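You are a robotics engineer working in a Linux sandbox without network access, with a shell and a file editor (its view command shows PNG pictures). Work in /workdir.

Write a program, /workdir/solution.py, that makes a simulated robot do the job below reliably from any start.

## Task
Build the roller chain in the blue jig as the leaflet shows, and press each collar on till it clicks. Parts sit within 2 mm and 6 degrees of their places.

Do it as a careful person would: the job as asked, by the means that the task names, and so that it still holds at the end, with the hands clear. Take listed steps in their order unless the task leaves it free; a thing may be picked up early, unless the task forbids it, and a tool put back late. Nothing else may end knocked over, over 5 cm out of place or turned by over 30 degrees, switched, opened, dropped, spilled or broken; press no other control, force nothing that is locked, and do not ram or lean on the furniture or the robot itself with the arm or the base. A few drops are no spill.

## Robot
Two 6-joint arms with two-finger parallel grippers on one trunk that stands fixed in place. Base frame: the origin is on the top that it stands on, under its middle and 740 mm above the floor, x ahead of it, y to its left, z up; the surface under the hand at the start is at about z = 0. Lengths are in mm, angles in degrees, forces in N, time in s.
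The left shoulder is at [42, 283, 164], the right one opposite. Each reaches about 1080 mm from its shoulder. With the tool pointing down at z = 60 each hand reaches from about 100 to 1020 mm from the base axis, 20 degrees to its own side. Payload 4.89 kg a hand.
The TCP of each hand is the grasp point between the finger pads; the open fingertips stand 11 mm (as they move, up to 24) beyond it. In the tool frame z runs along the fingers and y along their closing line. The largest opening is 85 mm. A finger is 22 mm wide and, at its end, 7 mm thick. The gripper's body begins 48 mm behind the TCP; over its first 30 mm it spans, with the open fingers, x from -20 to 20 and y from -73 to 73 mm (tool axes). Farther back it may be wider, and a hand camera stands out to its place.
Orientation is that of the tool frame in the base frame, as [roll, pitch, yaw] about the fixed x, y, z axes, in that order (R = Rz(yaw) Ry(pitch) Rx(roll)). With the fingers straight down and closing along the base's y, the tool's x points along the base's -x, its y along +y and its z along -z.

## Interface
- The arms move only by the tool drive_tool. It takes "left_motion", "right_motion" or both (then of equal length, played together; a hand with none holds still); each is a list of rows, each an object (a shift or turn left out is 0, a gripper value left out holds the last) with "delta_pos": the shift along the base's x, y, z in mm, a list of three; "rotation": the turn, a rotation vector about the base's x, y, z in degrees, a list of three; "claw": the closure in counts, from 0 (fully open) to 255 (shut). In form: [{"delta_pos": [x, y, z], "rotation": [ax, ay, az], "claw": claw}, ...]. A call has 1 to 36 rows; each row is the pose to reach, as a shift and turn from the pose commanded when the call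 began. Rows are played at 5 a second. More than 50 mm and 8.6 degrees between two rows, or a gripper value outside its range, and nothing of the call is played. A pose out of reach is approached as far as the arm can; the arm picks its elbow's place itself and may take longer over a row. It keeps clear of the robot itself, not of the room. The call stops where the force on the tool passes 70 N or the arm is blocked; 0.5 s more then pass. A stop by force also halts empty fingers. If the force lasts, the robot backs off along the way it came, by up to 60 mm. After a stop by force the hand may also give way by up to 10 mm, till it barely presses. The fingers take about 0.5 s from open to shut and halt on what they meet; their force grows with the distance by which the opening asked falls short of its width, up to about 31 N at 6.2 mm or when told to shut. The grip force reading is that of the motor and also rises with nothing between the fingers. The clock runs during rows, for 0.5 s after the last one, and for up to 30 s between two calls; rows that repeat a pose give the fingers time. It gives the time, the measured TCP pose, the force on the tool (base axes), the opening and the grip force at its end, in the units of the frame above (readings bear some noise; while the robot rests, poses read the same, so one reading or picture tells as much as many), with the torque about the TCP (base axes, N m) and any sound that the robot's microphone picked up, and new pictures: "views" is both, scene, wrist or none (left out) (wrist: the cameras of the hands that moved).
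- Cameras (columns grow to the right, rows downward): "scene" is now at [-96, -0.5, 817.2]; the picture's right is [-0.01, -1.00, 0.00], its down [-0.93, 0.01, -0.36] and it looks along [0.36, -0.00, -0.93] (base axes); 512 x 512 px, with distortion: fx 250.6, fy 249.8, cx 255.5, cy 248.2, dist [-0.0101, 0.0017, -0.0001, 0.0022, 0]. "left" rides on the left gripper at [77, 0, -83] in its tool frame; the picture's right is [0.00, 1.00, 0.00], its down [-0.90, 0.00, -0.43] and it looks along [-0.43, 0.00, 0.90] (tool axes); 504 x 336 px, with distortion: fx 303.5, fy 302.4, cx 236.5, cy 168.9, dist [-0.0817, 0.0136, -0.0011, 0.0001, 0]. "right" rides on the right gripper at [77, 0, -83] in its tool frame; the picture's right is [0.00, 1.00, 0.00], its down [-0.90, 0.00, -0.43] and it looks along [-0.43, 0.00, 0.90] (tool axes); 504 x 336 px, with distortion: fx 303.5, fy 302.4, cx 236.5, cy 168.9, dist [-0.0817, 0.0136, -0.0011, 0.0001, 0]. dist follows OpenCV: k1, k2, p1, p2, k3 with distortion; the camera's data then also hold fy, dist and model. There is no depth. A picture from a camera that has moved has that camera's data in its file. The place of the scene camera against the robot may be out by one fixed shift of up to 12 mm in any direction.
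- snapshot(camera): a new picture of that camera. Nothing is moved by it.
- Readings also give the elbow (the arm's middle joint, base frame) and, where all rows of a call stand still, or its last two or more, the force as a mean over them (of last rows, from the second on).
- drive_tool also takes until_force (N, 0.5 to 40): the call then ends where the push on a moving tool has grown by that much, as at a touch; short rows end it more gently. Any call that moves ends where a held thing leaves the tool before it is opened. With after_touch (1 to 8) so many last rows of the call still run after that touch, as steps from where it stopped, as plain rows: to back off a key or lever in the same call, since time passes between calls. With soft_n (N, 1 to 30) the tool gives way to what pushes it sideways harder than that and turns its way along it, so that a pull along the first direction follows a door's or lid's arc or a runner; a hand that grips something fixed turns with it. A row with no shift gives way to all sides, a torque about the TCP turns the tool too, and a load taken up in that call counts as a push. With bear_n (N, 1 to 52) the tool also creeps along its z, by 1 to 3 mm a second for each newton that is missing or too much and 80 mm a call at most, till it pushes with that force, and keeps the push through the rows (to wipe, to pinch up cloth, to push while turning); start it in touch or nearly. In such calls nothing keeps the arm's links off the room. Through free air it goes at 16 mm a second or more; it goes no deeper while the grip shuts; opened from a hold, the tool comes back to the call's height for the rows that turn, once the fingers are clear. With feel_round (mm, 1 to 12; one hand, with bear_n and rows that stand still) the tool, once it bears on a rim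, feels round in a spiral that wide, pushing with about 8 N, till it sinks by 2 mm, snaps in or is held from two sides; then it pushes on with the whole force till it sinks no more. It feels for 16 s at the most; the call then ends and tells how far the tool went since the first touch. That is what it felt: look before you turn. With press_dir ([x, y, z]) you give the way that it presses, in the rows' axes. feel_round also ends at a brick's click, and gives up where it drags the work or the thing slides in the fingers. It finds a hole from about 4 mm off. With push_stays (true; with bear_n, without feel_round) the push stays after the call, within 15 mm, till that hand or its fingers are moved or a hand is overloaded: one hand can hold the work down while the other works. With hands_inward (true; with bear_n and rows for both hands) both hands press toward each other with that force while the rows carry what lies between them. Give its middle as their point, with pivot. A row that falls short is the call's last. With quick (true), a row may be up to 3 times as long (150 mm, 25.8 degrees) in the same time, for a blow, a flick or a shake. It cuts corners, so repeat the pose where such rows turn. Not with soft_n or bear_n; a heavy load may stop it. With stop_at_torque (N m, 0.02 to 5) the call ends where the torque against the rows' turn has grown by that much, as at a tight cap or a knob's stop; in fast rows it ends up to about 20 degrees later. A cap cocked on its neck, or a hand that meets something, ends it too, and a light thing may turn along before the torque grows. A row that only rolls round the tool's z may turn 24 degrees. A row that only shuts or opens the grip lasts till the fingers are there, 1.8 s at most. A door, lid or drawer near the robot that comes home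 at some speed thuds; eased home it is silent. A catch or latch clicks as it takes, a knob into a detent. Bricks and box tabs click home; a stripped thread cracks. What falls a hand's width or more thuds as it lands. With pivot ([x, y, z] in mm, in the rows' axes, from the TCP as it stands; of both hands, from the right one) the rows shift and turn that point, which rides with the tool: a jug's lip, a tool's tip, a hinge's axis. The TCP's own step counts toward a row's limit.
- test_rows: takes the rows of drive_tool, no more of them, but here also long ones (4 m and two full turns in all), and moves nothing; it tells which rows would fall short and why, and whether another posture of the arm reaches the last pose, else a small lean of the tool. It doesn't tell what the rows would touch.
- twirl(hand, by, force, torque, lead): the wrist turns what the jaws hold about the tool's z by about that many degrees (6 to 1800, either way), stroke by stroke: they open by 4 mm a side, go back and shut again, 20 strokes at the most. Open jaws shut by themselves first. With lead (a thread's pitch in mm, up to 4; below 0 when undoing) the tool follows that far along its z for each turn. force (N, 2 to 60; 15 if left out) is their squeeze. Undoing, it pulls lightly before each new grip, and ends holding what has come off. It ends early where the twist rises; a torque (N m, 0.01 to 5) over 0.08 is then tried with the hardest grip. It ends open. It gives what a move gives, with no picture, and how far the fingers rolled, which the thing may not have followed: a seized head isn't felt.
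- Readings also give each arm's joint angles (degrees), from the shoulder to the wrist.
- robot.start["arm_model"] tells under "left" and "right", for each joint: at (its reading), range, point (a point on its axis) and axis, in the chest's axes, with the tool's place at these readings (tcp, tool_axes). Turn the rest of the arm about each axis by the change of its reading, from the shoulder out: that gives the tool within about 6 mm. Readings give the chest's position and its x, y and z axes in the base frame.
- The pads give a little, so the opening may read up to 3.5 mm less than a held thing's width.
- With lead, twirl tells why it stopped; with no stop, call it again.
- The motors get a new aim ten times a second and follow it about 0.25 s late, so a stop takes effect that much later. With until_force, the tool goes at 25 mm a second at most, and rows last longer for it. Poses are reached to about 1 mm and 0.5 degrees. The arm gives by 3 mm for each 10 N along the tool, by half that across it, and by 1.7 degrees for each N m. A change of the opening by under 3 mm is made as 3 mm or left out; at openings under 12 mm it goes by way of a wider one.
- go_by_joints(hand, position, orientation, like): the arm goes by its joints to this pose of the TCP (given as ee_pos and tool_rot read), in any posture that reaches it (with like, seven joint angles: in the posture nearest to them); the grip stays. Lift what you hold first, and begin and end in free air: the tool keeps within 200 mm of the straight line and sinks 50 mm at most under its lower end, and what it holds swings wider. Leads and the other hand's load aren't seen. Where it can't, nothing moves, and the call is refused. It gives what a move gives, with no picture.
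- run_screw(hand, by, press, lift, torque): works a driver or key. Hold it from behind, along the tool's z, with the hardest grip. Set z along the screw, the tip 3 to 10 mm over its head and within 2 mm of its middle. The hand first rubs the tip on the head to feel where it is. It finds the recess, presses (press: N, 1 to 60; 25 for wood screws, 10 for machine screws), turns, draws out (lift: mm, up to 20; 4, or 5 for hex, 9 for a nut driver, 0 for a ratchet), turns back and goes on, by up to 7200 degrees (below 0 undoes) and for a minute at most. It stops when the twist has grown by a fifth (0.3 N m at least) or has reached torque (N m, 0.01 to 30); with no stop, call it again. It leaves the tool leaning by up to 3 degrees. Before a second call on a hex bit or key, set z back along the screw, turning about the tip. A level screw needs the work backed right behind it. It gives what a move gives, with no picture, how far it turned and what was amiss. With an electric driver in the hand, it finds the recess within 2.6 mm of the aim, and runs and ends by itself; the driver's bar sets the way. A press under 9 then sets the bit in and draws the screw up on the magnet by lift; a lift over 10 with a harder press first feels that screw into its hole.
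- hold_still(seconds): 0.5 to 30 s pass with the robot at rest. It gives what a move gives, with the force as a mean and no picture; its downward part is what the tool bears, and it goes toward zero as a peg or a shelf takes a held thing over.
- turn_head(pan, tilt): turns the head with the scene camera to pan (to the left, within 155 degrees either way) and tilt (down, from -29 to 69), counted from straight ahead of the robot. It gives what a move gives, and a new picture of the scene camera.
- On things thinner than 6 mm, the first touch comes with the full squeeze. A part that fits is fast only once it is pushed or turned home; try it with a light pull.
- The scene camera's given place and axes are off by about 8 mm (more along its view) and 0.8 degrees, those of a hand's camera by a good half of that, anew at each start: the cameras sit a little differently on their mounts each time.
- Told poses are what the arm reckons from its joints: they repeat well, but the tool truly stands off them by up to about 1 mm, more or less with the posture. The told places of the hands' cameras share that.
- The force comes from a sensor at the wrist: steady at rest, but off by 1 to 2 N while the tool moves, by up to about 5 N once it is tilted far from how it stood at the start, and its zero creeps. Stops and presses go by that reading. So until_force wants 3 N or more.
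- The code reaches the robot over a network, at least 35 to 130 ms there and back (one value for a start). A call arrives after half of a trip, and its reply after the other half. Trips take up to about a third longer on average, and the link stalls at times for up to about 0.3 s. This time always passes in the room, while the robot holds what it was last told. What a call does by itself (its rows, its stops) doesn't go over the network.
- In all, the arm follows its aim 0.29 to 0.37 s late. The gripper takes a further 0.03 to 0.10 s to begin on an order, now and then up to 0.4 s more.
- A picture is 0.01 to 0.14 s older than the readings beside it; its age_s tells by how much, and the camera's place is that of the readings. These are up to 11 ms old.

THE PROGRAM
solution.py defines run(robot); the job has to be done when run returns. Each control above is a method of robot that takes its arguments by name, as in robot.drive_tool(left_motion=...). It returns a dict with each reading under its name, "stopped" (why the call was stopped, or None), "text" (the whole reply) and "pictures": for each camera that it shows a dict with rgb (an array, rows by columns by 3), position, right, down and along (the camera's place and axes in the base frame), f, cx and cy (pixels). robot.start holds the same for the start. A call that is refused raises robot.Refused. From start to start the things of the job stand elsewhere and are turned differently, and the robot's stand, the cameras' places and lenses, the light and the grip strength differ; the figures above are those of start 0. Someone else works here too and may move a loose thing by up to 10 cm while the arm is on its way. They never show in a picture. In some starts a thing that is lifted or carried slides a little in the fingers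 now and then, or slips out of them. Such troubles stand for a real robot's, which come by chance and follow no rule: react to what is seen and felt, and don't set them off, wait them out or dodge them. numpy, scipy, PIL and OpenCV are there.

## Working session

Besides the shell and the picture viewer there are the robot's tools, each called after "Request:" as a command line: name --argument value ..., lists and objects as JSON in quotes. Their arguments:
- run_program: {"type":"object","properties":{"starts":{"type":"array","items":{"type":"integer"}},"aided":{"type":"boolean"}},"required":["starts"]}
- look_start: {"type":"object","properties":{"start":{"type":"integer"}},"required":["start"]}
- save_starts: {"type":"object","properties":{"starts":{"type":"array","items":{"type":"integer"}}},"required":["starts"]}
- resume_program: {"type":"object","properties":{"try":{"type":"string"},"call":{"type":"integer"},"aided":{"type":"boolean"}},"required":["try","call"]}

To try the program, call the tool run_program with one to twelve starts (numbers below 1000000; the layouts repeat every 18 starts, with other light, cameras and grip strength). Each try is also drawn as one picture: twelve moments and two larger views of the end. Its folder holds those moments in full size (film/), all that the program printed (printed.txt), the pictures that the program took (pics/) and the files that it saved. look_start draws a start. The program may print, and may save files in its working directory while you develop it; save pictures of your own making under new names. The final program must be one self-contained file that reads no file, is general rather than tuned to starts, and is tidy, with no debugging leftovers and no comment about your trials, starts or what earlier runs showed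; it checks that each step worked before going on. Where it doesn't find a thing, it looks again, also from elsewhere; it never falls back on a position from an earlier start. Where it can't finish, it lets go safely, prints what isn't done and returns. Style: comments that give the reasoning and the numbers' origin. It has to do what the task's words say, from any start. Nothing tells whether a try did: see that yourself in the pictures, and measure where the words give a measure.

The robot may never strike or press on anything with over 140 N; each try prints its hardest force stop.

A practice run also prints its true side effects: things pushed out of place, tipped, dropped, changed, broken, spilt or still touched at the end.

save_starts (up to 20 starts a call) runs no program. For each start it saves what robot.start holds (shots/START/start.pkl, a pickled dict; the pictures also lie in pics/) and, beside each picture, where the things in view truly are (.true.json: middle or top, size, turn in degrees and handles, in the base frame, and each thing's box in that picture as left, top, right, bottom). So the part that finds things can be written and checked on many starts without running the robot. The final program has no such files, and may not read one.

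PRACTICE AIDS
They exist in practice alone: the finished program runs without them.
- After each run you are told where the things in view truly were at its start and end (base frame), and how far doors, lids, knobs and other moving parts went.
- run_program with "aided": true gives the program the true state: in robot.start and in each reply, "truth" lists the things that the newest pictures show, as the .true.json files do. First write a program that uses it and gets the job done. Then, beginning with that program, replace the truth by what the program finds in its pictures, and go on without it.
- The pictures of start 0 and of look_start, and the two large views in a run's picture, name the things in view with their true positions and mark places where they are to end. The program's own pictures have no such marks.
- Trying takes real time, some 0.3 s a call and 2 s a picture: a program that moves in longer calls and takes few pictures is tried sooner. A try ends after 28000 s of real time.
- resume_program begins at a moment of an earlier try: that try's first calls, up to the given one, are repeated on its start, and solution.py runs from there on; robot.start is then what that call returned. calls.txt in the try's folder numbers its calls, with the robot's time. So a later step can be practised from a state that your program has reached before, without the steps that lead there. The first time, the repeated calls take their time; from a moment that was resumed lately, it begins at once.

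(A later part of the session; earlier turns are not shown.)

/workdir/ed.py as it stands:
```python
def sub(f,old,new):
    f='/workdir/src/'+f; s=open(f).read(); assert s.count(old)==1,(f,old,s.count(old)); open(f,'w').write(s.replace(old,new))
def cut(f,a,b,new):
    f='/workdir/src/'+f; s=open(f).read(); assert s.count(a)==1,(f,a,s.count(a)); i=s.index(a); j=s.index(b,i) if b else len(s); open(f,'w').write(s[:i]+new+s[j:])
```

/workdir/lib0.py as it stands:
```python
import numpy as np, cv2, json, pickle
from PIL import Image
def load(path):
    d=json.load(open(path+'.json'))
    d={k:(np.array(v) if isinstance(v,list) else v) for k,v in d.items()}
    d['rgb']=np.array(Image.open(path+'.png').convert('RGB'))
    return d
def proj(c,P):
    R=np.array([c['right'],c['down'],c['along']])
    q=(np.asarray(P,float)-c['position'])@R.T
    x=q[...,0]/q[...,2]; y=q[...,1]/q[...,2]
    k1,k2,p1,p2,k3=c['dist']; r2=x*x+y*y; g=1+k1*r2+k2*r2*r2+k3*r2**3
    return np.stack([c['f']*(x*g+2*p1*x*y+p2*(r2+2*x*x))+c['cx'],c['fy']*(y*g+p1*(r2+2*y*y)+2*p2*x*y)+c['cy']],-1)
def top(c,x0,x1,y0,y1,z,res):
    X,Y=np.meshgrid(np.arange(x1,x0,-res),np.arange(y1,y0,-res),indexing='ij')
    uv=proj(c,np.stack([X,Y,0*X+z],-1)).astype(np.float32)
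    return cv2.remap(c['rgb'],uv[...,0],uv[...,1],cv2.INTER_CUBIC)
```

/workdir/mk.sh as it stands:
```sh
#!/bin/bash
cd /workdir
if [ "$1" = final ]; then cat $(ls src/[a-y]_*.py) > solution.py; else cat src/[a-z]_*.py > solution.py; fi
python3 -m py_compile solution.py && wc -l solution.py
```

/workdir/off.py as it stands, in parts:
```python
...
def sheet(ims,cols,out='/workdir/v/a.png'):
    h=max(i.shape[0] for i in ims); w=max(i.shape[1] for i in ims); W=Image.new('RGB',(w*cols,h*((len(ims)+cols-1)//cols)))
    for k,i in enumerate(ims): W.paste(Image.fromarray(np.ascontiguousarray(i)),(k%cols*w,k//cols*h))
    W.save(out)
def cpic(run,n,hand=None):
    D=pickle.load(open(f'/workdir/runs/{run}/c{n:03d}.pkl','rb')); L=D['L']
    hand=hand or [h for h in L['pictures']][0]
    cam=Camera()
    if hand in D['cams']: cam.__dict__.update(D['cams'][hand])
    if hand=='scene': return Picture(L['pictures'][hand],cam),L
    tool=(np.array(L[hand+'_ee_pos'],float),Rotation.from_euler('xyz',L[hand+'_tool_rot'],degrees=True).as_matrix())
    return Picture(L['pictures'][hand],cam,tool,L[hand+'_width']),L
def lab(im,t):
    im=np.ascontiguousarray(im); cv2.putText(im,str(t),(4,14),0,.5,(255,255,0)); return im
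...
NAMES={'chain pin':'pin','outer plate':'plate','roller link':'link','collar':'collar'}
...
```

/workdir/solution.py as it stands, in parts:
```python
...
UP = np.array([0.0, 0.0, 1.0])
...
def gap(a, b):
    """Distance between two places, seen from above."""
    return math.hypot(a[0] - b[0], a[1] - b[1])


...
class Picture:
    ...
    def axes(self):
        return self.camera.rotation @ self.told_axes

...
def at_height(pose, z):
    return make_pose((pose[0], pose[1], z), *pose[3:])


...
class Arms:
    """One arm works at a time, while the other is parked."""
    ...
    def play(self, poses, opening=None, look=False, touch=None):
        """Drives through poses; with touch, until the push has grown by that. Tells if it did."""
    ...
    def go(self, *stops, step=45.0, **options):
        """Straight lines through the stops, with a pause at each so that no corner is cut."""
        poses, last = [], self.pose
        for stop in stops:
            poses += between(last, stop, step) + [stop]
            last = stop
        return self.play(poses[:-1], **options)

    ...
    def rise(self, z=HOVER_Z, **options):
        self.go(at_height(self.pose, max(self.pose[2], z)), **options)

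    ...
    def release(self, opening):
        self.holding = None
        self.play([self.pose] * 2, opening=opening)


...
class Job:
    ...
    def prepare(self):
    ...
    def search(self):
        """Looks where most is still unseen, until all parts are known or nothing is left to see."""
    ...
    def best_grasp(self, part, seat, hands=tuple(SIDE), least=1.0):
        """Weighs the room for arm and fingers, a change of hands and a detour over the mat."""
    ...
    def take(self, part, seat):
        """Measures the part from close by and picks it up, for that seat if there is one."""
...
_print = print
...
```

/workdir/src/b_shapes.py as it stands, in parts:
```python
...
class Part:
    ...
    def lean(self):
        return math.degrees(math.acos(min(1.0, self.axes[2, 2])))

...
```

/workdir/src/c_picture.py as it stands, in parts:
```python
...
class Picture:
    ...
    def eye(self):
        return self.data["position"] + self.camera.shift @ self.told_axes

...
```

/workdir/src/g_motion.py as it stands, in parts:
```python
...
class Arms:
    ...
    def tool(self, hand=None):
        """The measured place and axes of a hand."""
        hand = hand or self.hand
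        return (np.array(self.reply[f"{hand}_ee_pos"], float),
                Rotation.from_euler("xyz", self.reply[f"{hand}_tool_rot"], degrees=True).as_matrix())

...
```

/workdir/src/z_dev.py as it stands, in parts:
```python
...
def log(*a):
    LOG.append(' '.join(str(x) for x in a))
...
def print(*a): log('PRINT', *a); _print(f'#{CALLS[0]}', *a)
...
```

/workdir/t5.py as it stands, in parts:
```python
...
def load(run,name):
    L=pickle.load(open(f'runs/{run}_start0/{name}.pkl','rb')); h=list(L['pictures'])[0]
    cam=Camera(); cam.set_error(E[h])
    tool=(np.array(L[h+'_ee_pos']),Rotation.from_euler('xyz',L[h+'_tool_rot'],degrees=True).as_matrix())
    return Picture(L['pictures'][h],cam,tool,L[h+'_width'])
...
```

```bash
cd /workdir && cat > lg.sh <<'EOF'
#!/bin/bash
# lg.sh run from to [width]
awk -v a=$2 -v b=$3 '{ if (match($0,/^ *#[0-9]+/)) { s=substr($0,RSTART,RLENGTH); gsub(/[ #]/,"",s); n=s+0 } if (n>=a && n<=b) print }' /workdir/runs/$1/log.txt | sed -E 's/ \(the readings.*//; s/; the commanded.*//; s/ l0 / /g; s/\.0([],])/\1/g; s/ +$//' | cut -c1-${4:-190}
EOF
chmod +x lg.sh; ./lg.sh 012_start37 140 149; echo; ./lg.sh 012_start37 164 168; echo; ./lg.sh 012_start41 113 119; echo; ./lg.sh 012_start43 92 98
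```

```text
   #140 t414 l n4 [264.7, -139.7, 89.9] y-90 w31.2   PIC
#140 insert (link[-100, 0, 28.4] y0 s1.00) -> True
#140 sits (link[-100, 0, 28.4] y0 s1.00) -> True
#140 choose (link[0, 0, 28.4] y0 s1.00) -> link[69.3, 133.6, 10.2] y124 s1.00
   #141 t416 l n10 [69, 133.8, 189.6] y-57 w31.2   PIC
#141 look_at (link[69.3, 133.6, 10.2] y124 s1.00, G(left [69.3, 133.6, 26.3, 303.6, 0] o31 c2 E), 190) -> (pic, link[69.1, 133.7, 10.1] y123 s0.93)
   #142 t420 l n5 [68.2, 133.7, 90.2] y-57 w31.2   PIC
#142 look_at (link[69.1, 133.7, 10.1] y123 s0.93, G(left [69.1, 133.7, 26.3, 303.3, 0] o31 c1 E), 90.00) -> (pic, link[69.2, 134, 10.1] y123 s0.93)
#142 measure  -> link[69.2, 133.9, 10.1] y123 s0.92
   #143 t422 l n3 [69.1, 134.3, 62] y-57 w31.2
   #144 t425 l n10 [69, 133.8, 26.2] y-57 w31.2 F[0.2, 0, 0.2]
   #145 t427 l n4 [69, 133.9, 26.4] y-57 w17.9
#145 take (link[69.3, 133.6, 10.2] y124 s1.00, link[0, 0, 28.4] y0 s1.00) -> link[-0.1, 0, 16.2] y0 l180 s0.92 G(left [69.2, 133.9, 26.3, 303.4, 0] o31 c1 E)
   #146 t428 l n13 [68.5, 134.6, 27.8] y-57 w17.9  TOUCH PIC stopped in row 1 (left hand): the force on the tool passed its limit at 70 N
#146 insert (link[0, 0, 28.4] y0 s1.00) RAISED Trouble('stopped in row 1 (left hand): the force on the tool passed its limit at 70 N
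PRINT Trying again, as stopped in row 1 (left hand): the force on the tool passed its limit at 70 N
   #147 t430 l n4 [68.8, 133.9, 88.5] y-57 w17.9
   #148 t432 l n10 [163.8, 164.5, 40.6] y-57 w17.9
   #149 t435 l n11 [164.2, 164.3, 26.7] y-57 w17.9 F[0.8, -0.7, -0.5] TOUCH

   #164 t472 l n5 [495, 211.7, 62.4] y-26 w31.2
   #165 t475 l n10 [495.1, 211.8, 26.9] y-26 w31.2 F[0.1, 0, 0.2]
   #166 t475 l n4 [494.8, 211.8, 27.2] y-26 w17.9  TOUCH  stopped in row 1 (left hand): the force on the tool passed its limit at 70 N
   #167 t478 l n4 [494.8, 211.8, 27.1] y-26 w31.2
#167 take (link[496.2, 210.9, 10.2] y-26 s0.95, link[100, 0, 28.4] y0 s1.00) RAISED Trouble('stopped in row 1 (left hand): the force on the tool passed its limit at 70 N
PRINT Trying again, as stopped in row 1 (left hand): the force on the tool passed its limit at 70 N
   #168 t479 l n4 [494.9, 211.8, 90.8] y-26 w31.2
#168 choose (link[100, 0, 28.4] y0 s1.00) -> link[496.2, 211, 10.1] y-26 s0.90

   #113 t320 r n5 [373.5, -147.1, 89.9] y-10 w31.2   PIC
#113 look_at (link[373.6, -147, 10.1] y-10 s0.98, G(right [373.6, -147, 26.3, -10, 0] o31 c1 E), 90.00) -> (pic, link[374, -146.8, 10.1] y-10 s0.95)
#113 measure  -> link[373.8, -146.9, 10.2] y-10 s0.97
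   #114 t323 r n3 [373.7, -146.9, 61.9] y-10 w31.2
   #115 t326 r n10 [373.8, -146.9, 26.4] y-10 w31.2 F[-0.1, 0.3, 0.2]
   #116 t326 r n4 [373.8, -146.9, 26.8] y-10 w18.0  TOUCH  stopped in row 1 (right hand): the force on the tool passed its limit at 70 N
   #117 t328 r n4 [373.7, -146.9, 26.8] y-10 w30.8
#117 take (link[373.8, -146.7, 10.1] y-10 s0.98, link[0, 0, 28.4] y0 s1.00) RAISED Trouble('stopped in row 1 (right hand): the force on the tool passed its limit at 70 N
PRINT Trying again, as stopped in row 1 (right hand): the force on the tool passed its limit at 70 N
   #118 t330 r n4 [373.9, -146.8, 90.1] y-10 w30.8
#118 choose (link[0, 0, 28.4] y0 s1.00) -> link[373.8, -146.9, 10.2] y-10 s0.97
   #119 t332 r n5 [373.8, -146.8, 190.5] y-10 w30.8   PIC
#119 look_at (link[373.8, -146.9, 10.2] y-10 s0.97, G(right [373.8, -146.9, 26.3, -10, 0] o31 c31 E), 190) -> (pic, link[373.7, -147.4, 10.1] y170 s0.97)

   #92 t277 r n10 [346.6, 31.8, 26.2] y19 w31.2 F[0, 0.3, 0.3]
   #93 t278 r n4 [346.5, 31.8, 26.5] y19 w18.0
#93 take (link[346.7, 31.9, 10.2] y-161 s0.93, link[-100, 0, 28.4] y0 s1.00) -> link[-0.4, 0, 16.3] y180 l180 s0.93 G(right [346.8, 32, 26.3, 18.8, -0] o31 c1 E)
   #94 t282 r n15 [263.8, -139.6, 94.8] y90 w18.0   PIC
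#94 has_slid () -> False
   #95 t284 r n3 [264.1, -139.6, 86.1] y90 w18.0
   #96 t288 r n17 [264.5, -139.7, 44.5] y90 w18.0 F[-0.4, 0.1, -0.2] TOUCH  stopped in row 17 (right hand): the force on the tool passed its limit at 70 N
#96 insert (link[-100, 0, 28.4] y0 s1.00) RAISED Trouble('stopped in row 17 (right hand): the force on the tool passed its limit at 70 N
PRINT Trying again, as stopped in row 17 (right hand): the force on the tool passed its limit at 70 N
   #97 t289 r n4 [264.5, -139.8, 90.7] y90 w18.0
   #98 t292 r n11 [372, -156.5, 40.9] y90 w18.0
```

```bash
cd /workdir && python3 - <<'EOF'
from off import *
p,L=cpic('012_start37',146); print(L['text'][:1500])
EOF
sed -n '144,148p;165,168p' runs/012_start37/calls.txt | cut -c1-330; ./lg.sh 012_start49 105 110;  ./lg.sh 012_start49 133 148 | grep -v '^   #.*PIC'
```

```text
time: 427.9
left_ee_pos: [68.5, 134.6, 27.8]
left_tool_rot: [-179.9, -0.3, 123.4]
left_wrist_force: [-0.5, 2.4, -0.3]
left_wrist_torque: [-0.19, 0.01, 0.01]
left_width: 17.9
left_grip_force: 42.5
left_joint angles: [60.2, -11.8, 0.0, 154.1, 142.0, 89.9, 3.6]
left_elbow: [10.9, 492.1, 580.0]
right_ee_pos: [99.3, -19.2, 639.6]
right_tool_rot: [179.9, -0.1, -115.1]
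right_wrist_force: [0.4, -0.1, -0.4]
right_wrist_torque: [-0.02, 0.03, 0.0]
right_width: 23.7
right_grip_force: 0.0
right_joint angles: [64.9, 2.8, 0.0, 38.7, 41.3, 89.9, 0.0]
right_elbow: [62.1, -397.9, 589.0]
left joints allow a turn about the tool's z of: [170.0, -170.0]
chest position: [-0.0, 0.2, 163.9]
chest axes: [[1.0, 0.0, 0.0], [0.0, 1.0, 0.0001], [0.0, -0.0001, 1.0]]
head pan, tilt: [-4.4, 65.0]
stops so far: 1, the hardest at 70 N
stopped in row 1 (left hand): the force on the tool passed its limit at 70 N (the readings are from after the stop); the commanded pose is now the measured one
144 425.2 s drive_tool
145 427.0 s drive_tool
146 427.9 s drive_tool
147 429.5 s drive_tool
148 432.3 s drive_tool
165 474.6 s drive_tool
166 475.4 s drive_tool
167 477.6 s drive_tool
168 479.2 s drive_tool
   #105 t355 l n5 [109.4, -119.4, 90.7] y-15 w31.4   PIC
#105 look_at (link[109.4, -119.6, 10.2] y166 s0.95, G(left [109.4, -119.6, 26.3, 345.6, -0] o31 c1 E), 90.00) -> (pic, link[109.3, -119.2, 10.2] y-15 s0.90)
#105 measure  -> link[109.3, -119.2, 10.1] y-14 s0.89
   #106 t358 l n3 [109.4, -119.4, 61.9] y-15 w31.4
   #107 t361 l n10 [109.5, -119.2, 26.4] y-15 w31.4 F[-0.3, -0.3, -0.1]
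   #108 t362 l n4 [109.5, -119.2, 26.4] y-15 w0.0
   #109 t364 l n4 [109.5, -119.2, 26.4] y-15 w30.7
#109 take (link[109.6, -119, 10.2] y165 s0.99, link[-100, 0, 28.4] y0 s1.00) RAISED Trouble('the fingers closed to 0 mm, not 18')
PRINT Trying again, as the fingers closed to 0 mm, not 18.
   #110 t366 l n4 [109.4, -119, 90.5] y-15 w30.7
#110 choose (link[-100, 0, 28.4] y0 s1.00) -> link[338.7, -59.2, 10.1] y-30 s0.94
#133 choose (link[100, 0, 28.4] y0 s1.00) -> link[14, -144.3, 10.2] y168 s0.99
#134 look_at (link[14, -144.3, 10.2] y168 s0.99, G(left [15.4, -144.7, 27.1, 168.1, -5] o31 c30 E), 190) -> (pic, link[13.2, -144.6, 10.2] y168 s0.96)
#135 look_at (link[13.2, -144.6, 10.2] y168 s0.96, G(left [14.6, -145, 27.1, 168.3, -5] o31 c31 E), 90.00) -> (pic, None)
#135 measure  -> link[13.5, -144.5, 10.2] y168 s0.96
   #136 t444 l n5 [14.9, -144.8, 62.8] y168 w30.7
   #137 t446 l n10 [15, -145, 37] y168 w30.7 F[0.6, -0.6, 0.2]   left hand out of reach, approached as far as the arm can: row 7 (row 7: the arm would meet the robot's body; short by 6.0 mm 
#137 take (link[14, -144.3, 10.2] y168 s0.99, link[100, 0, 28.4] y0 s1.00) RAISED Trouble('a pose was out of reach')
PRINT Trying again, as a pose was out of reach.
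   #138 t448 l n4 [14.8, -144.5, 89.9] y168 w30.7
#138 choose (link[100, 0, 28.4] y0 s1.00) -> link[13.5, -144.5, 10.2] y168 s0.96
#139 look_at (link[13.5, -144.5, 10.2] y168 s0.96, G(left [14.9, -144.8, 27.1, 168.3, -5] o31 c61 E), 190) -> (pic, link[13.3, -144.4, 10.2] y168 s0.94)
#140 look_at (link[13.3, -144.4, 10.2] y168 s0.94, G(left [14.8, -144.7, 27.1, 168.2, -5] o31 c61 E), 90.00) -> (pic, None)
#140 measure  -> link[13.6, -144.4, 10.2] y168 s0.93
   #141 t456 l n5 [15, -144.7, 62.5] y168 w30.7
   #142 t459 l n10 [15.2, -144.7, 33.4] y168 w30.7 F[0.4, -0.9, 0.5]   left hand out of reach, approached as far as the arm can: row 8 (row 8: the arm would meet the robot's body; short by 6
#142 take (link[13.5, -144.5, 10.2] y168 s0.96, link[100, 0, 28.4] y0 s1.00) RAISED Trouble('a pose was out of reach')
PRINT Trying again, as a pose was out of reach.
   #143 t460 l n4 [15, -143.8, 90.2] y168 w30.7
#143 choose (link[100, 0, 28.4] y0 s1.00) -> link[13.6, -144.4, 10.2] y168 s0.93
#144 look_at (link[13.6, -144.4, 10.2] y168 s0.93, G(left [15, -144.7, 27.1, 168.3, -5] o31 c91 E), 190) -> (pic, link[13.2, -144.8, 10.2] y168 s0.95)
#145 look_at (link[13.2, -144.8, 10.2] y168 s0.95, G(left [14.7, -145.1, 27.1, 168.2, -5] o31 c91 E), 90.00) -> (pic, None)
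#145 measure  -> link[13.5, -144.7, 10.2] y168 s0.93
   #146 t469 l n5 [14.9, -144.9, 62.3] y168 w30.7
   #147 t471 l n10 [15.1, -145, 37] y168 w30.7 F[1.1, -0.5, 0.5]   left hand out of reach, approached as far as the arm can: row 7 (row 7: the arm would meet the robot's body; short by 6.0 m
#147 take (link[13.6, -144.4, 10.2] y168 s0.93, link[100, 0, 28.4] y0 s1.00) RAISED Trouble('a pose was out of reach')
PRINT Trying again, as a pose was out of reach.
   #148 t473 l n4 [14.8, -144.5, 89.7] y168 w30.7
#148 choose (link[100, 0, 28.4] y0 s1.00) -> link[13.5, -144.7, 10.2] y168 s0.93
```

```bash
cd /workdir && python3 - <<'EOF'
from off import *
import collections
for run in sorted(glob.glob('runs/012_*'))+['runs/008_start0','runs/008_start3']:
    G=collections.defaultdict(list)
    for f in sorted(glob.glob(run+'/c[0-9]*.pkl')):
        L=pickle.load(open(f,'rb'))['L']
        for h in ('left','right'):
            if h in L['pictures'] and L.get(h+'_grip_force',0)>8: G[h[0]+str(round(L[h+'_width']))].append(L[h+'_grip_force'])
    print(run[5:],dict(G))
EOF
```

```text
012_start37 {'r8': [42.6, 42.6, 43.1], 'l8': [42.7, 43.0], 'l18': [43.3, 43.5, 43.4, 42.5, 43.2, 42.7, 43.2, 42.9], 'l17': [42.5, 42.6, 43.3], 'l16': [42.7]}
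012_start38 {'r8': [35.0, 35.1, 34.7, 34.4], 'l18': [34.6, 35.3, 34.9, 35.1]}
012_start41 {'r8': [30.7, 31.4, 31.2, 31.0], 'r18': [31.0, 30.6, 30.4, 30.8, 30.4, 31.1], 'l18': [31.0, 30.4], 'l0': [22.0, 22.4], 'l16': [31.1, 30.8], 'l17': [30.4]}
012_start42 {'r8': [38.2, 37.9, 37.7, 38.0], 'r18': [37.3], 'l0': [30.3, 27.8, 30.7], 'l18': [38.2, 37.6, 38.1, 37.1, 37.7, 37.7], 'l17': [37.8]}
012_start43 {'r8': [45.0, 44.8, 44.7, 44.7], 'r18': [45.1, 44.9, 44.4, 44.3, 44.1, 44.9, 45.3, 44.7], 'r17': [44.9, 44.4], 'l17': [45.1, 44.9]}
012_start47 {'l8': [36.7, 36.6, 36.6, 36.9], 'r18': [36.6, 36.7], 'l18': [37.0, 36.8]}
012_start49 {'r8': [29.0, 28.6, 28.4, 28.4], 'r18': [28.4, 28.4], 'l18': [29.4, 28.6, 28.8, 29.0, 28.9], 'l17': [29.1, 29.0], 'l16': [29.0], 'l0': [23.1]}
012_start53 {'r8': [41.8, 42.9, 42.1], 'l8': [42.9], 'l18': [43.0, 43.1, 42.9, 43.2, 42.7, 42.7, 42.9], 'l17': [42.9, 42.9], 'l16': [43.3, 43.2]}
008_start0 {'r8': [30.6, 31.0, 30.5, 31.0], 'r18': [30.3, 30.4, 30.6], 'r0': [23.1], 'l18': [31.4, 31.1, 30.6, 30.7], 'l17': [30.9, 30.6, 30.9], 'r16': [31.1]}
008_start3 {'r8': [32.6, 32.8, 32.3, 32.8], 'r18': [32.8], 'l0': [26.8, 26.6], 'l18': [32.6, 32.8, 32.9, 32.6, 32.8, 33.0], 'l17': [33.8, 32.9, 32.8]}
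```

```bash
cd /workdir && python3 - <<'EOF'
from ed import *
sub('b_shapes.py','math.acos(min(1.0, self.axes[2, 2]))','math.atan2(gap(self.axes[:, 2], UP), self.axes[2, 2])')
EOF
cat > exp1.py <<'EOF'

def _run(robot):
    job = Job(robot); arms = job.arms
    job.prepare(); job.search(); bench = job.bench
    parts = [p for p in bench.loose if p.kind == 'link']
    gs = [(job.best_grasp(p, None, least=-math.inf), p) for p in parts]
    part = min([g for g in gs if g[0] and g[0].exact and g[0].hand == arms.hand] or [g for g in gs if g[0]], key=lambda g: g[0].cost)[1]
    try: job.take(part, None)
    except Trouble as e: _print(e)
    base = arms.pose.copy(); base[2] = 24.3
    arms.release(31)
    rng = np.random.default_rng(0)
    for tips, opening in ((2, 0), (0.7, 0), (3.3, 0), (7, 0), (2, 14), (12, 0)):
        out = []
        for k in range(14):
            pose = at_height(base, 24.3 + tips + rng.uniform(-.4, .4)); pose[:2] += rng.uniform(-.5, .5, 2); pose[3] += rng.uniform(-1, 1)
            s = ''
            for name, f in (('g', lambda: arms.go(pose)), ('C', lambda: arms.play([pose] * 2, opening=opening)), ('U', lambda: arms.go(at_height(pose, pose[2] + 8))),
                            ('D', lambda: arms.go(at_height(pose, pose[2] - 2), step=3, touch=6)), ('O', lambda: arms.release(31))):
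                try: f()
                except Trouble as e: s += name
                if name == 'C': w = arms.width
            out.append(s or '.')
        _print(tips, opening, ' '.join(out), w, [l for l in arms.reply['text'].splitlines() if 'so far' in l])
    arms.rise()
EOF
./mk.sh && cat exp1.py >> solution.py
```

```text
1711 solution.py
```

Request:
run_program --starts '[37,41,43]'

```text
start 37: the program ran to its end; ended at 792 s after 450 calls; force stops 0; side effects: none; picture: runs/013_start37/film.png
truly, at the start (base frame, mm): outer plate middle [225.0, -306.0, 18.0], turned -82.0 degrees; chain pin middle [310.0, 125.0, 22.0], turned 30.0 degrees; outer plate middle [269.0, -300.0, 18.0], turned -82.0 degrees; chain pin middle [152.0, 23.0, 22.0], turned -42.0 degrees; outer plate middle [312.0, -294.0, 18.0], turned -82.0 degrees; chain pin middle [185.0, -86.0, 22.0], turned 40.0 degrees; outer plate middle [356.0, -289.0, 18.0], turned -82.0 degrees; roller link middle [69.0, 134.0, 10.0], turned -57.0 degrees; roller link middle [496.0, 211.0, 10.0], turned -26.0 degrees; roller link middle [386.0, 91.0, 10.0], turned 122.0 degrees; collar middle [201.0, -146.0, 5.0], turned -148.0 degrees; collar middle [267.0, 3.0, 19.0], turned 72.0 degrees; leaflet middle [553.0, -61.0, 133.0], turned -88.0 degrees; white pin board middle [315.0, 205.0, 9.0], turned -90.0 degrees; plate rest middle [290.0, -297.0, 8.0], turned -82.0 degrees; sanding pad middle [375.0, 385.0, 13.0]
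truly, at the end (base frame, mm): outer plate middle [225.0, -306.0, 18.0], turned -82.0 degrees; chain pin middle [310.0, 125.0, 22.0], turned 30.0 degrees; outer plate middle [269.0, -300.0, 18.0], turned -82.0 degrees; chain pin middle [152.0, 23.0, 22.0], turned -42.0 degrees; outer plate middle [312.0, -294.0, 18.0], turned -82.0 degrees; chain pin middle [185.0, -86.0, 22.0], turned 40.0 degrees; outer plate middle [356.0, -289.0, 18.0], turned -82.0 degrees; roller link middle [69.0, 134.0, 10.0], turned -57.0 degrees; roller link middle [496.0, 211.0, 10.0], turned -26.0 degrees; roller link middle [387.0, 89.0, 10.0], turned 122.0 degrees; collar middle [201.0, -146.0, 5.0], turned -148.0 degrees; collar middle [361.0, -17.0, 5.0], turned -52.0 degrees; collar middle [267.0, 3.0, 19.0], turned 72.0 degrees; white pin board middle [315.0, 205.0, 9.0], turned -90.0 degrees; leaflet middle [553.0, -61.0, 133.0], turned -88.0 degrees; sanding pad middle [375.0, 385.0, 13.0]
2 0 . . . . . . . . . . . . . . 17.9 []
0.7 0 . . . . . . . . . . . . . . 18.5 []
3.3 0 . . . . . . . . . . . . . . 18.5 []
7 0 . . . . . . . . . . . . . . 18.5 []
2 14 . . . . . . . . . . . . . . 17.9 []
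12 0 . . . . . . . . . . . . . . 18.5 []
time 792.0 calls 450

start 41: the program ran to its end; ended at 772 s after 450 calls; force stops 0; side effects: none; picture: runs/013_start41/film.png
truly, at the start (base frame, mm): outer plate middle [231.0, -399.0, 18.0], turned -100.0 degrees; outer plate middle [275.0, -406.0, 18.0], turned -100.0 degrees; chain pin middle [472.0, 61.0, 22.0], turned -54.0 degrees; outer plate middle [318.0, -414.0, 18.0], turned -100.0 degrees; outer plate middle [361.0, -421.0, 18.0], turned -100.0 degrees; roller link middle [350.0, 11.0, 10.0], turned 154.0 degrees; roller link middle [68.0, -83.0, 10.0], turned -129.0 degrees; roller link middle [373.0, -147.0, 10.0], turned -10.0 degrees; collar middle [334.0, -196.0, 5.0], turned -134.0 degrees; plate rest middle [296.0, -410.0, 8.0], turned -100.0 degrees; leaflet middle [550.0, -198.0, 133.0], turned -88.0 degrees; white pin board middle [315.0, 105.0, 9.0], turned -90.0 degrees; sanding pad middle [375.0, 285.0, 13.0]
truly, at the end (base frame, mm): chain pin middle [202.0, -115.0, 22.0], turned 179.0 degrees; outer plate middle [231.0, -399.0, 18.0], turned -100.0 degrees; chain pin middle [165.0, -142.0, 22.0], turned 142.0 degrees; outer plate middle [275.0, -406.0, 18.0], turned -100.0 degrees; chain pin middle [472.0, 61.0, 22.0], turned -54.0 degrees; outer plate middle [318.0, -414.0, 18.0], turned -100.0 degrees; outer plate middle [361.0, -421.0, 18.0], turned -100.0 degrees; roller link middle [347.0, 12.0, 10.0], turned 154.0 degrees; roller link middle [68.0, -83.0, 10.0], turned -129.0 degrees; roller link middle [373.0, -147.0, 10.0], turned -10.0 degrees; collar middle [269.0, -129.0, 19.0], turned -68.0 degrees; collar middle [263.0, -216.0, 19.0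], turned -137.0 degrees; collar middle [344.0, 176.0, 5.0], turned 141.0 degrees; collar middle [334.0, -196.0, 5.0], turned -134.0 degrees; white pin board middle [315.0, 105.0, 9.0], turned -90.0 degrees; leaflet middle [550.0, -198.0, 133.0], turned -88.0 degrees
2 0 . . . . . . . . . . . . . . 18.0 []
0.7 0 . . . . . . . . . . . . . . 18.4 []
3.3 0 . . . . . . . . . . . . . . 18.0 []
7 0 . . . . . . . . . . . . . . 18.4 []
2 14 . . . . . . . . . . . . . . 18.0 []
12 0 . . . . . . . . . . . . . . 18.4 []
time 772.4 calls 450

start 43: the program ran to its end; ended at 776 s after 452 calls; force stops 0; side effects: none; picture: runs/013_start43/film.png
truly, at the start (base frame, mm): outer plate middle [350.0, -298.0, 18.0], turned -72.0 degrees; outer plate middle [392.0, -284.0, 18.0], turned -72.0 degrees; outer plate middle [434.0, -271.0, 18.0], turned -72.0 degrees; outer plate middle [475.0, -257.0, 18.0], turned -72.0 degrees; roller link middle [100.0, 49.0, 10.0], turned -7.0 degrees; roller link middle [361.0, 90.0, 10.0], turned -170.0 degrees; roller link middle [164.0, -32.0, 10.0], turned -41.0 degrees; collar middle [421.0, 255.0, 5.0], turned -148.0 degrees; leaflet middle [628.0, 520.0, 133.0], turned -90.0 degrees; leaflet middle [568.0, 37.0, 133.0], turned -90.0 degrees; case lid middle [375.0, 505.0, 17.0], turned -90.0 degrees; plate rest middle [413.0, -277.0, 8.0], turned -72.0 degrees; sanding pad middle [375.0, 385.0, 13.0]; dish middle [268.0, 390.0, 8.0], turned -90.0 degrees
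truly, at the end (base frame, mm): chain pin middle [303.0, 261.0, 22.0], turned 13.0 degrees; outer plate middle [350.0, -298.0, 18.0], turned -72.0 degrees; chain pin middle [181.0, 139.0, 22.0], turned -96.0 degrees; outer plate middle [392.0, -284.0, 18.0], turned -72.0 degrees; chain pin middle [370.0, -83.0, 22.0], turned 165.0 degrees; outer plate middle [434.0, -271.0, 18.0], turned -72.0 degrees; outer plate middle [475.0, -257.0, 18.0], turned -72.0 degrees; roller link middle [100.0, 49.0, 10.0], turned -7.0 degrees; roller link middle [364.0, 90.0, 10.0], turned -169.0 degrees; roller link middle [164.0, -32.0, 10.0], turned -41.0 degrees; collar middle [358.0, 192.0, 17.0], turned 38.0 degrees; collar middle [421.0, 255.0, 5.0], turned -148.0 degrees; collar middle [326.0, -83.0, 5.0], turned -161.0 degrees; collar middle [192.0, -137.0, 5.0], turned -146.0 degrees; white pin board middle [315.0, 205.0, 9.0], turned -90.0 degrees; leaflet middle [568.0, 37.0, 133.0], turned -90.0 degrees
2 0 . . . . . . . . . . . . . . 18.0 []
0.7 0 . . . . . . . . . . . . . . 18.4 []
3.3 0 . . . . . . . . . . . . . . 18.0 []
7 0 . . . . . . . . . . . . . . 18.0 []
2 14 . . . . . . . . . . . . . . 18.0 []
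12 0 . . . . . . . . . . . . . . 18.4 []
time 776.3 calls 452
```

```bash
cd /workdir && cat > exp2.py <<'EOF'

def run(robot):
    arms = Arms(robot); arms.hand = 'left'
    base = arms.pose.copy(); base[4] = 0
    rng = np.random.default_rng(0)
    for tips, opening in ((2, 0), (7, 0), (2, 16), (2, 0), (7, 0), (0.5, 0)):
        out = []
        for k in range(12):
            pose = at_height(base, 24.6 + tips + rng.uniform(-.4, .4)); pose[:2] += rng.uniform(-.8, .8, 2); pose[3] += rng.uniform(-1.5, 1.5)
            s = ''
            for name, f in (('g', lambda: arms.go(pose)), ('C', lambda: arms.play([pose] * 2, opening=opening)), ('U', lambda: arms.go(at_height(pose, pose[2] + 20))),
                            ('D', lambda: arms.go(at_height(pose, pose[2] - 2), step=3, touch=6)), ('O', lambda: arms.release(31))):
                try: f()
                except Trouble as e: s += name
                if name == 'C': w = arms.width
            out.append(s or '.')
        _print(tips, opening, ' '.join(out), w, [l for l in arms.reply['text'].splitlines() if 'so far' in l])
    arms.rise()
EOF
./mk.sh && cat exp2.py >> solution.py
```

```text
1711 solution.py
```

Request:
resume_program --try "012_start37" --call 165 --aided true

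```text
start 37: the program ran to its end; ended at 1108 s after 361 calls; force stops 2, the hardest at 70 N; side effects: none; picture: runs/014_start37/film.png
truly, at the start (base frame, mm): outer plate middle [225.0, -306.0, 18.0], turned -82.0 degrees; chain pin middle [310.0, 125.0, 22.0], turned 30.0 degrees; outer plate middle [269.0, -300.0, 18.0], turned -82.0 degrees; chain pin middle [152.0, 23.0, 22.0], turned -42.0 degrees; outer plate middle [312.0, -294.0, 18.0], turned -82.0 degrees; chain pin middle [185.0, -86.0, 22.0], turned 40.0 degrees; outer plate middle [356.0, -289.0, 18.0], turned -82.0 degrees; roller link middle [69.0, 134.0, 10.0], turned -57.0 degrees; roller link middle [496.0, 211.0, 10.0], turned -26.0 degrees; roller link middle [386.0, 91.0, 10.0], turned 122.0 degrees; collar middle [201.0, -146.0, 5.0], turned -148.0 degrees; collar middle [267.0, 3.0, 19.0], turned 72.0 degrees; leaflet middle [553.0, -61.0, 133.0], turned -88.0 degrees; white pin board middle [315.0, 205.0, 9.0], turned -90.0 degrees; plate rest middle [290.0, -297.0, 8.0], turned -82.0 degrees; sanding pad middle [375.0, 385.0, 13.0]
truly, at the end (base frame, mm): chain pin middle [265.0, 35.0, 32.0], turned -166.0 degrees; outer plate middle [225.0, -306.0, 18.0], turned -82.0 degrees; outer plate middle [265.0, -90.0, 16.0], turned -90.0 degrees; outer plate middle [265.0, 10.0, 16.0], turned -90.0 degrees; outer plate middle [356.0, -289.0, 18.0], turned -82.0 degrees; roller link middle [265.0, -40.0, 28.0], turned -90.0 degrees; roller link middle [499.0, 210.0, 10.0], turned -25.0 degrees; roller link middle [265.0, -140.0, 28.0], turned 90.0 degrees; collar middle [315.0, -175.0, 9.0], turned 98.0 degrees; collar middle [201.0, -146.0, 5.0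], turned -148.0 degrees; collar middle [361.0, -17.0, 5.0], turned -52.0 degrees; collar middle [180.0, 85.0, 5.0], turned 73.0 degrees; white pin board middle [315.0, 205.0, 9.0], turned -90.0 degrees; sanding pad middle [375.0, 385.0, 13.0]; leaflet middle [553.0, -61.0, 133.0], turned -88.0 degrees; dish middle [268.0, 390.0, 8.0], turned -90.0 degrees
2 0 . . . C . . . . . . . . 17.9 ['stops so far: 2, the hardest at 70 N']
7 0 . . . . . . . . . . . . 18.5 ['stops so far: 2, the hardest at 70 N']
2 16 . . . . . . . . . . . . 17.9 ['stops so far: 2, the hardest at 70 N']
2 0 . . . . . . . . . . . . 17.9 ['stops so far: 2, the hardest at 70 N']
7 0 . . . . . . . . . . . . 18.5 ['stops so far: 2, the hardest at 70 N']
0.5 0 . . . . . . . . . . . . 17.9 ['stops so far: 2, the hardest at 70 N']
```

```bash
cd /workdir && ./lg.sh 012_start37 48 80 170 | grep -vE '^   #.*PIC|^PRINT|choose' ; echo;  ./lg.sh 012_start47 88 97 170 | grep -vE '^   #.*PIC|^PRINT'; ./lg.sh 012_start47 129 137 170 | grep -vE '^   #|^PRINT'
```

```text
#48 has_slid () -> False
   #49 t166 r n4 [264.7, -66.4, 67.7] y-90 w0.0  TOUCH  stopped in row 4 (right hand): the held thing left the tool
#49 insert (pin[-25, 0, 32.3] y0 s1.00) RAISED Slipped('the part slipped out of the fingers')
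   #50 t167 r n3 [264.7, -66.3, 89.7] y-90 w0.0
#52 look_at (pin[282.2, -66.2, 5.5] y106 l95 s0.96, G(right [299.4, -61.2, 24.8, 16.4, 50] o19.0 c139 rough), 190) -> (pic, pin[288.7, -60, 5.5] y108 l95 s0.86)
   #53 t182 r n20 [291.5, -57.2, 106.8] y168 w19.2
#54 look_at (pin[288.7, -60, 5.5] y108 l95 s0.86, G(right [300.3, -56.3, 27, 197.7, -35] o19.0 c136 rough), 90.00) -> (pic, None)
#54 measure  -> pin[295.5, -57.3, 21.5] y110 l95 s0.39
#54 take (pin[282.2, -66.2, 5.5] y106 l95 s0.96, pin[-25, 0, 32.3] y0 s1.00) RAISED Trouble("the pin isn't where it was")
   #55 t187 r n3 [289, -60.3, 90.5] y-162 w19.2
#57 look_at (pin[278.4, -61.9, 5.5] y109 l95 s0.99, G(right [290, -58, 27, 198.9, -35] o19.0 c130 rough), 190) -> (pic, pin[279.8, -62.7, 5.5] y109 l95 s0.88)
#58 look_at (pin[279.8, -62.7, 5.5] y109 l95 s0.88, G(right [291.3, -58.8, 27, 198.7, -35] o19.0 c130 rough), 90.00) -> (pic, None)
#58 measure  -> pin[283.1, -61.4, 17.5] y109 l95 s0.76
#58 take (pin[278.4, -61.9, 5.5] y109 l95 s0.99, pin[-25, 0, 32.3] y0 s1.00) RAISED Trouble('there is no room to take the pin')
   #59 t200 r n3 [280.1, -62.9, 90.1] y-161 w19.2
#60 look_at (pin[283.1, -61.4, 17.5] y109 l95 s0.00, G(right [294.6, -57.5, 39, 199, -35] o19.0 c130 rough), 190) -> (pic, pin[279.8, -62.8, 5.5] y107 l95 s0.90)
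#61 look_at (pin[279.8, -62.8, 5.5] y107 l95 s0.90, G(right [291.5, -59.2, 27, 197.4, -35] o19.0 c130 rough), 90.00) -> (pic, pin[278.4, -62.6, 5.5] y107 l95 s0.75)
#61 measure  -> pin[284.5, -61.1, 21.5] y108 l95 s0.73
   #62 t210 r n7 [296.4, -57.2, 102.5] y-162 w19.2
   #63 t213 r n14 [296.5, -57.4, 42.9] y-162 w19.2 F[0.1, 1.1, 1.7]
   #64 t215 r n4 [298.6, -56.6, 45.8] y-162 w0.0
   #65 t217 r n4 [298.6, -56.6, 45.9] y-162 w18.9
#65 take (pin[283.1, -61.4, 17.5] y109 l95 s0.00, pin[-25, 0, 32.3] y0 s1.00) RAISED Trouble('the fingers closed to 0 mm, not 8')
   #66 t218 r n3 [296.5, -56.7, 86.9] y-162 w18.9
#67 look_at (pin[284.5, -61.1, 21.5] y108 l95 s0.73, G(right [296.1, -57.3, 43, 198.3, -35] o19.0 c115 rough), 190) -> (pic, pin[289.5, -72.1, 5.5] y105 l95 s0.77)
#68 look_at (pin[289.5, -72.1, 5.5] y105 l95 s0.77, G(right [301.3, -68.9, 27, 195.1, -35] o19.0 c160 rough), 90.00) -> (pic, None)
#68 measure  -> pin[291.6, -70.1, 17.5] y105 l95 s0.84
   #69 t229 r n7 [308.4, -65.8, 98] y-165 w18.9
   #70 t232 r n14 [308.6, -65.8, 38.3] y-165 w18.9 F[1.1, 1.2, 1.6]
   #71 t235 r n4 [308.6, -65.8, 38.3] y-165 w8.1
#71 take (pin[284.5, -61.1, 21.5] y108 l95 s0.73, pin[-25, 0, 32.3] y0 s1.00) -> pin[-2.5, 0, 27.1] y-90 l120 s0.84 G(right [308.2, -65.8, 39, 194.8, -35] o19.0 c125 roug
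   #72 t239 r n20 [335.6, -89.7, 53.9] y175 w8.1
   #73 t240 r n1 [335.6, -89.7, 53.9] y175 w8.1
   #74 t243 r n11 [335.3, -89.8, 40.2] y175 w8.1 F[-1.5, -0.5, -0.1] TOUCH
   #75 t244 r n4 [335.3, -89.8, 40.2] y175 w18.9
   #76 t246 r n4 [335.5, -89.6, 89.5] y175 w18.9
#76 set_aside () -> None
#77 look_at (pin[356, -91.7, 22.1] y85 s1.00, G(right [356, -91.7, 48.3, 180, 0] o24.0 c0 E), 190) -> (pic, pin[353, -90.4, 22.1] y0 s1.00)
#78 look_at (pin[353, -90.4, 22.1] y0 s1.00, G(right [353, -90.4, 48.3, 180, 0] o24.0 c0 E), 90.00) -> (pic, pin[352.9, -90.5, 22.1] y0 s1.00)
#78 measure  -> pin[352.9, -90.4, 22.1] y0 s1.00
   #79 t256 r n3 [353.1, -90.6, 107.5] y-180 w23.7
   #80 t260 r n14 [353, -90.4, 48.2] y-180 w23.7 F[0, 0.1, 0]

   #88 t284 l n6 [265.5, -213.6, 58.1] y60 w8.1 F[0.4, -0.1, 2.8]
   #89 t286 l n4 [265.4, -213.7, 57.1] y60 w23.5
#90 insert (pin[25, 0, 32.3] y0 s1.00) -> True
#90 sits (pin[25, 0, 32.3] y0 s1.00) -> True
#90 choose (pin[75, 0, 32.3] y0 s1.00) -> pin[92.7, -42.3, 22.1] y0 s1.00
#91 look_at (pin[92.7, -42.3, 22.1] y0 s1.00, G(left [92.7, -42.3, 48.3, 300, 0] o24.0 c9 E), 190) -> (pic, pin[92.6, -42.4, 22.1] y0 s1.00)
#92 look_at (pin[92.6, -42.4, 22.1] y0 s1.00, G(left [92.6, -42.4, 55.3, 300, 0] o24.0 c8 E), 90.00) -> (pic, None)
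#92 measure  -> pin[92.6, -42.4, 22.1] y0 s0.30
#92 take (pin[92.7, -42.3, 22.1] y0 s1.00, pin[75, 0, 32.3] y0 s1.00) RAISED Trouble("the pin isn't where it was")
   #93 t298 l n3 [91.9, -42.3, 89.6] y-60 w23.5
#94 choose (pin[75, 0, 32.3] y0 s1.00) -> pin[92.5, -42.4, 22.1] y-0 s1.00
#95 look_at (pin[92.5, -42.4, 22.1] y-0 s1.00, G(left [92.5, -42.4, 48.3, 300, 0] o24.0 c6 E), 190) -> (pic, pin[92.5, -42.2, 22.1] y0 s0.99)
#96 look_at (pin[92.5, -42.2, 22.1] y0 s0.99, G(left [92.5, -42.2, 55.3, 300, 0] o24.0 c8 E), 90.00) -> (pic, None)
#96 measure  -> pin[92.6, -42.3, 22.2] y0 s0.28
#96 take (pin[92.5, -42.4, 22.1] y-0 s1.00, pin[75, 0, 32.3] y0 s1.00) RAISED Trouble("the pin isn't where it was")
   #97 t310 l n3 [91.5, -42.1, 89.6] y-60 w23.2
#129 look_at (pin[92.6, -42.2, 22.2] y-0 s1.00, G(left [92.6, -42.2, 55.3, 300, 0] o24.0 c8 E), 90.00) -> (pic, None)
#129 measure  -> pin[92.7, -42.3, 22.2] y-0 s0.33
#129 take (pin[92.8, -41.9, 22.1] y0 s1.00, pin[75, 0, 32.3] y0 s1.00) RAISED Trouble("the pin isn't where it was")
#131 choose (pin[75, 0, 32.3] y0 s1.00) -> pin[92.8, -41.8, 22.1] y0 s1.00
#132 look_at (pin[92.8, -41.8, 22.1] y0 s1.00, G(left [92.8, -41.8, 48.3, 300, 0] o24.0 c8 E), 190) -> (pic, pin[92.4, -42.2, 22.2] y-0 s1.00)
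#133 look_at (pin[92.4, -42.2, 22.2] y-0 s1.00, G(left [92.4, -42.2, 55.3, 300, 0] o24.0 c8 E), 90.00) -> (pic, None)
#133 measure  -> pin[92.6, -42.3, 22.2] y-0 s0.32
#133 take (pin[92.8, -41.8, 22.1] y0 s1.00, pin[75, 0, 32.3] y0 s1.00) RAISED Trouble("the pin isn't where it was")
#135 choose (pin[75, 0, 32.3] y0 s1.00) -> pin[92.5, -41.9, 22.1] y-0 s0.95
#136 look_at (pin[92.5, -41.9, 22.1] y-0 s0.95, G(left [97.4, -40.6, 48.3, 195, 0] o24.0 c7 E), 190) -> (pic, pin[92.4, -42.2, 22.1] y0 s1.00)
#137 look_at (pin[92.4, -42.2, 22.1] y0 s1.00, G(left [92.4, -42.2, 48.3, 195, 0] o24.0 c7 E), 90.00) -> (pic, pin[92.5, -42.1, 22.2] y-0 s1.00)
#137 measure  -> pin[92.5, -42.1, 22.2] y-0 s1.00
```

```bash
cd /workdir && cat > pv.py <<'EOF'
from off import *
# pv.py run:n[,n..] ... ; prints truth of parts near the tool
ims=[]
for a in sys.argv[1:]:
    run,ns=a.split(':')
    for n in map(int,ns.split(',')):
        try: p,L=cpic(run,n)
        except Exception as e: print(run,n,'none'); continue
        near=[t for t in L.get('truth',[]) if t['name'] in NAMES and gap(t['centre'],p.tool[0])<45]
        print(run,n,p.tool[0].round(),[(NAMES[t['name']],t['centre'],t['yaw'],t['tilt']) for t in near])
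        ims.append(lab(cv2.resize(p.data['rgb'],None,fx=.78,fy=.78,interpolation=cv2.INTER_AREA),f'{run[9:]} {n}'))
sheet(ims,3)
EOF
python3 pv.py 012_start37:52,54,58,68 012_start47:91,92 012_start41:237,238,242
```

```text
012_start37 52 [302. -46. 190.] [('pin', [284.0, -60.0, 18.0], 109.0, 90)]
012_start37 54 [289. -60.  90.] [('pin', [284.0, -60.0, 18.0], 109.0, 90)]
012_start37 58 [280. -63.  90.] [('pin', [284.0, -60.0, 18.0], 109.0, 90)]
012_start37 68 [290. -72.  89.] [('pin', [292.0, -69.0, 18.0], -63.0, 99)]
012_start47 91 [ 92. -42. 190.] [('pin', [93.0, -43.0, 22.0], 105.0, 0)]
012_start47 92 [ 92. -42.  90.] [('pin', [93.0, -43.0, 22.0], 105.0, 0)]
012_start41 237 none
012_start41 238 [341. 171. 190.] [('collar', [344.0, 176.0, 5.0], 141.0, 0)]
012_start41 242 [344. 172.  90.] [('collar', [344.0, 176.0, 5.0], 141.0, 0)]
```

View /workdir/v/a.png

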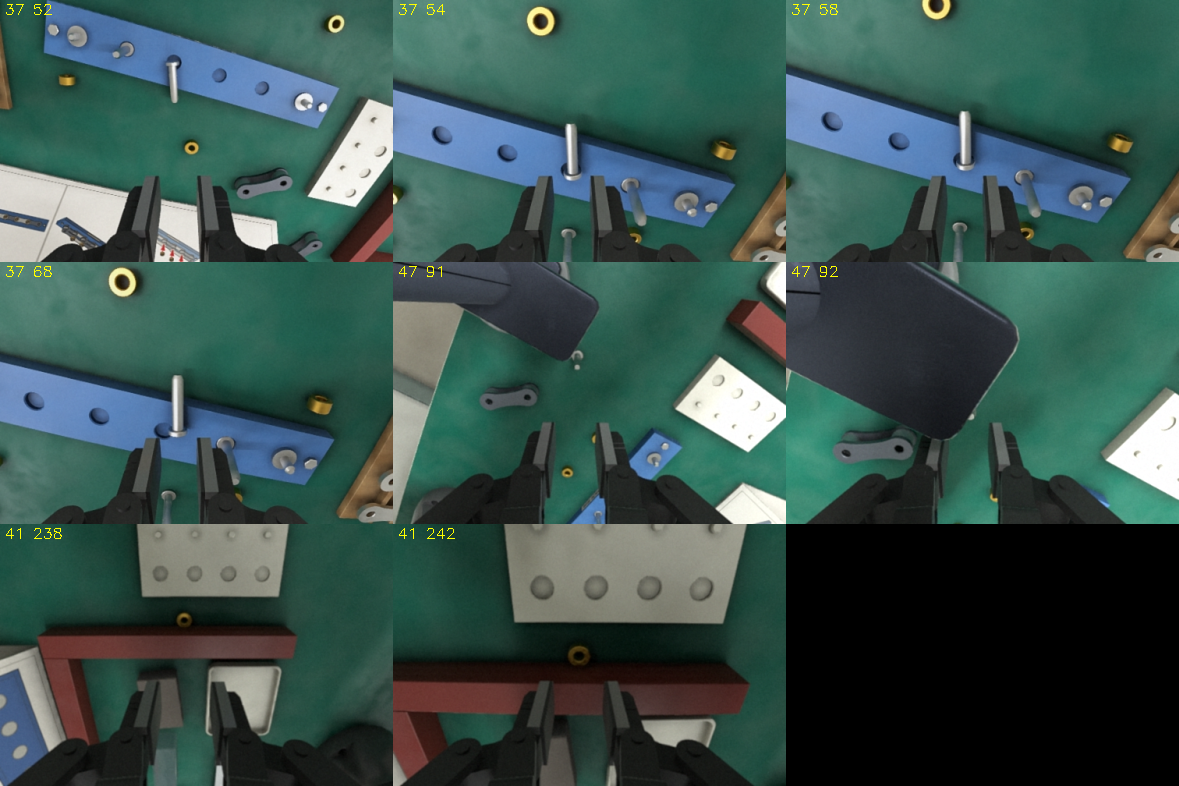

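```bash
cd /workdir && cat > t19.py <<'EOF'
from off import *
ims=[]
for run,n in (('012_start47',91),('012_start47',92),('012_start47',136),('012_start47',137)):
    p,L=cpic(run,n); print(p.eye.round(),p.axes[2].round(2))
    im=p.data['rgb'].copy(); im=(255*(im/255.)**0.6).astype(np.uint8)
    for x in range(0,504,50): im[:6,x]=255
    for y in range(0,336,50): im[y,:6]=255
    ims.append(im)
sheet(ims,2)
EOF
python3 t19.py
```

```text
[ 51.  30. 282.] [ 0.22 -0.38 -0.9 ]
[ 51.  30. 182.] [ 0.22 -0.38 -0.9 ]
[172. -21. 283.] [-0.42 -0.11 -0.9 ]
[172. -21. 182.] [-0.42 -0.11 -0.9 ]
```

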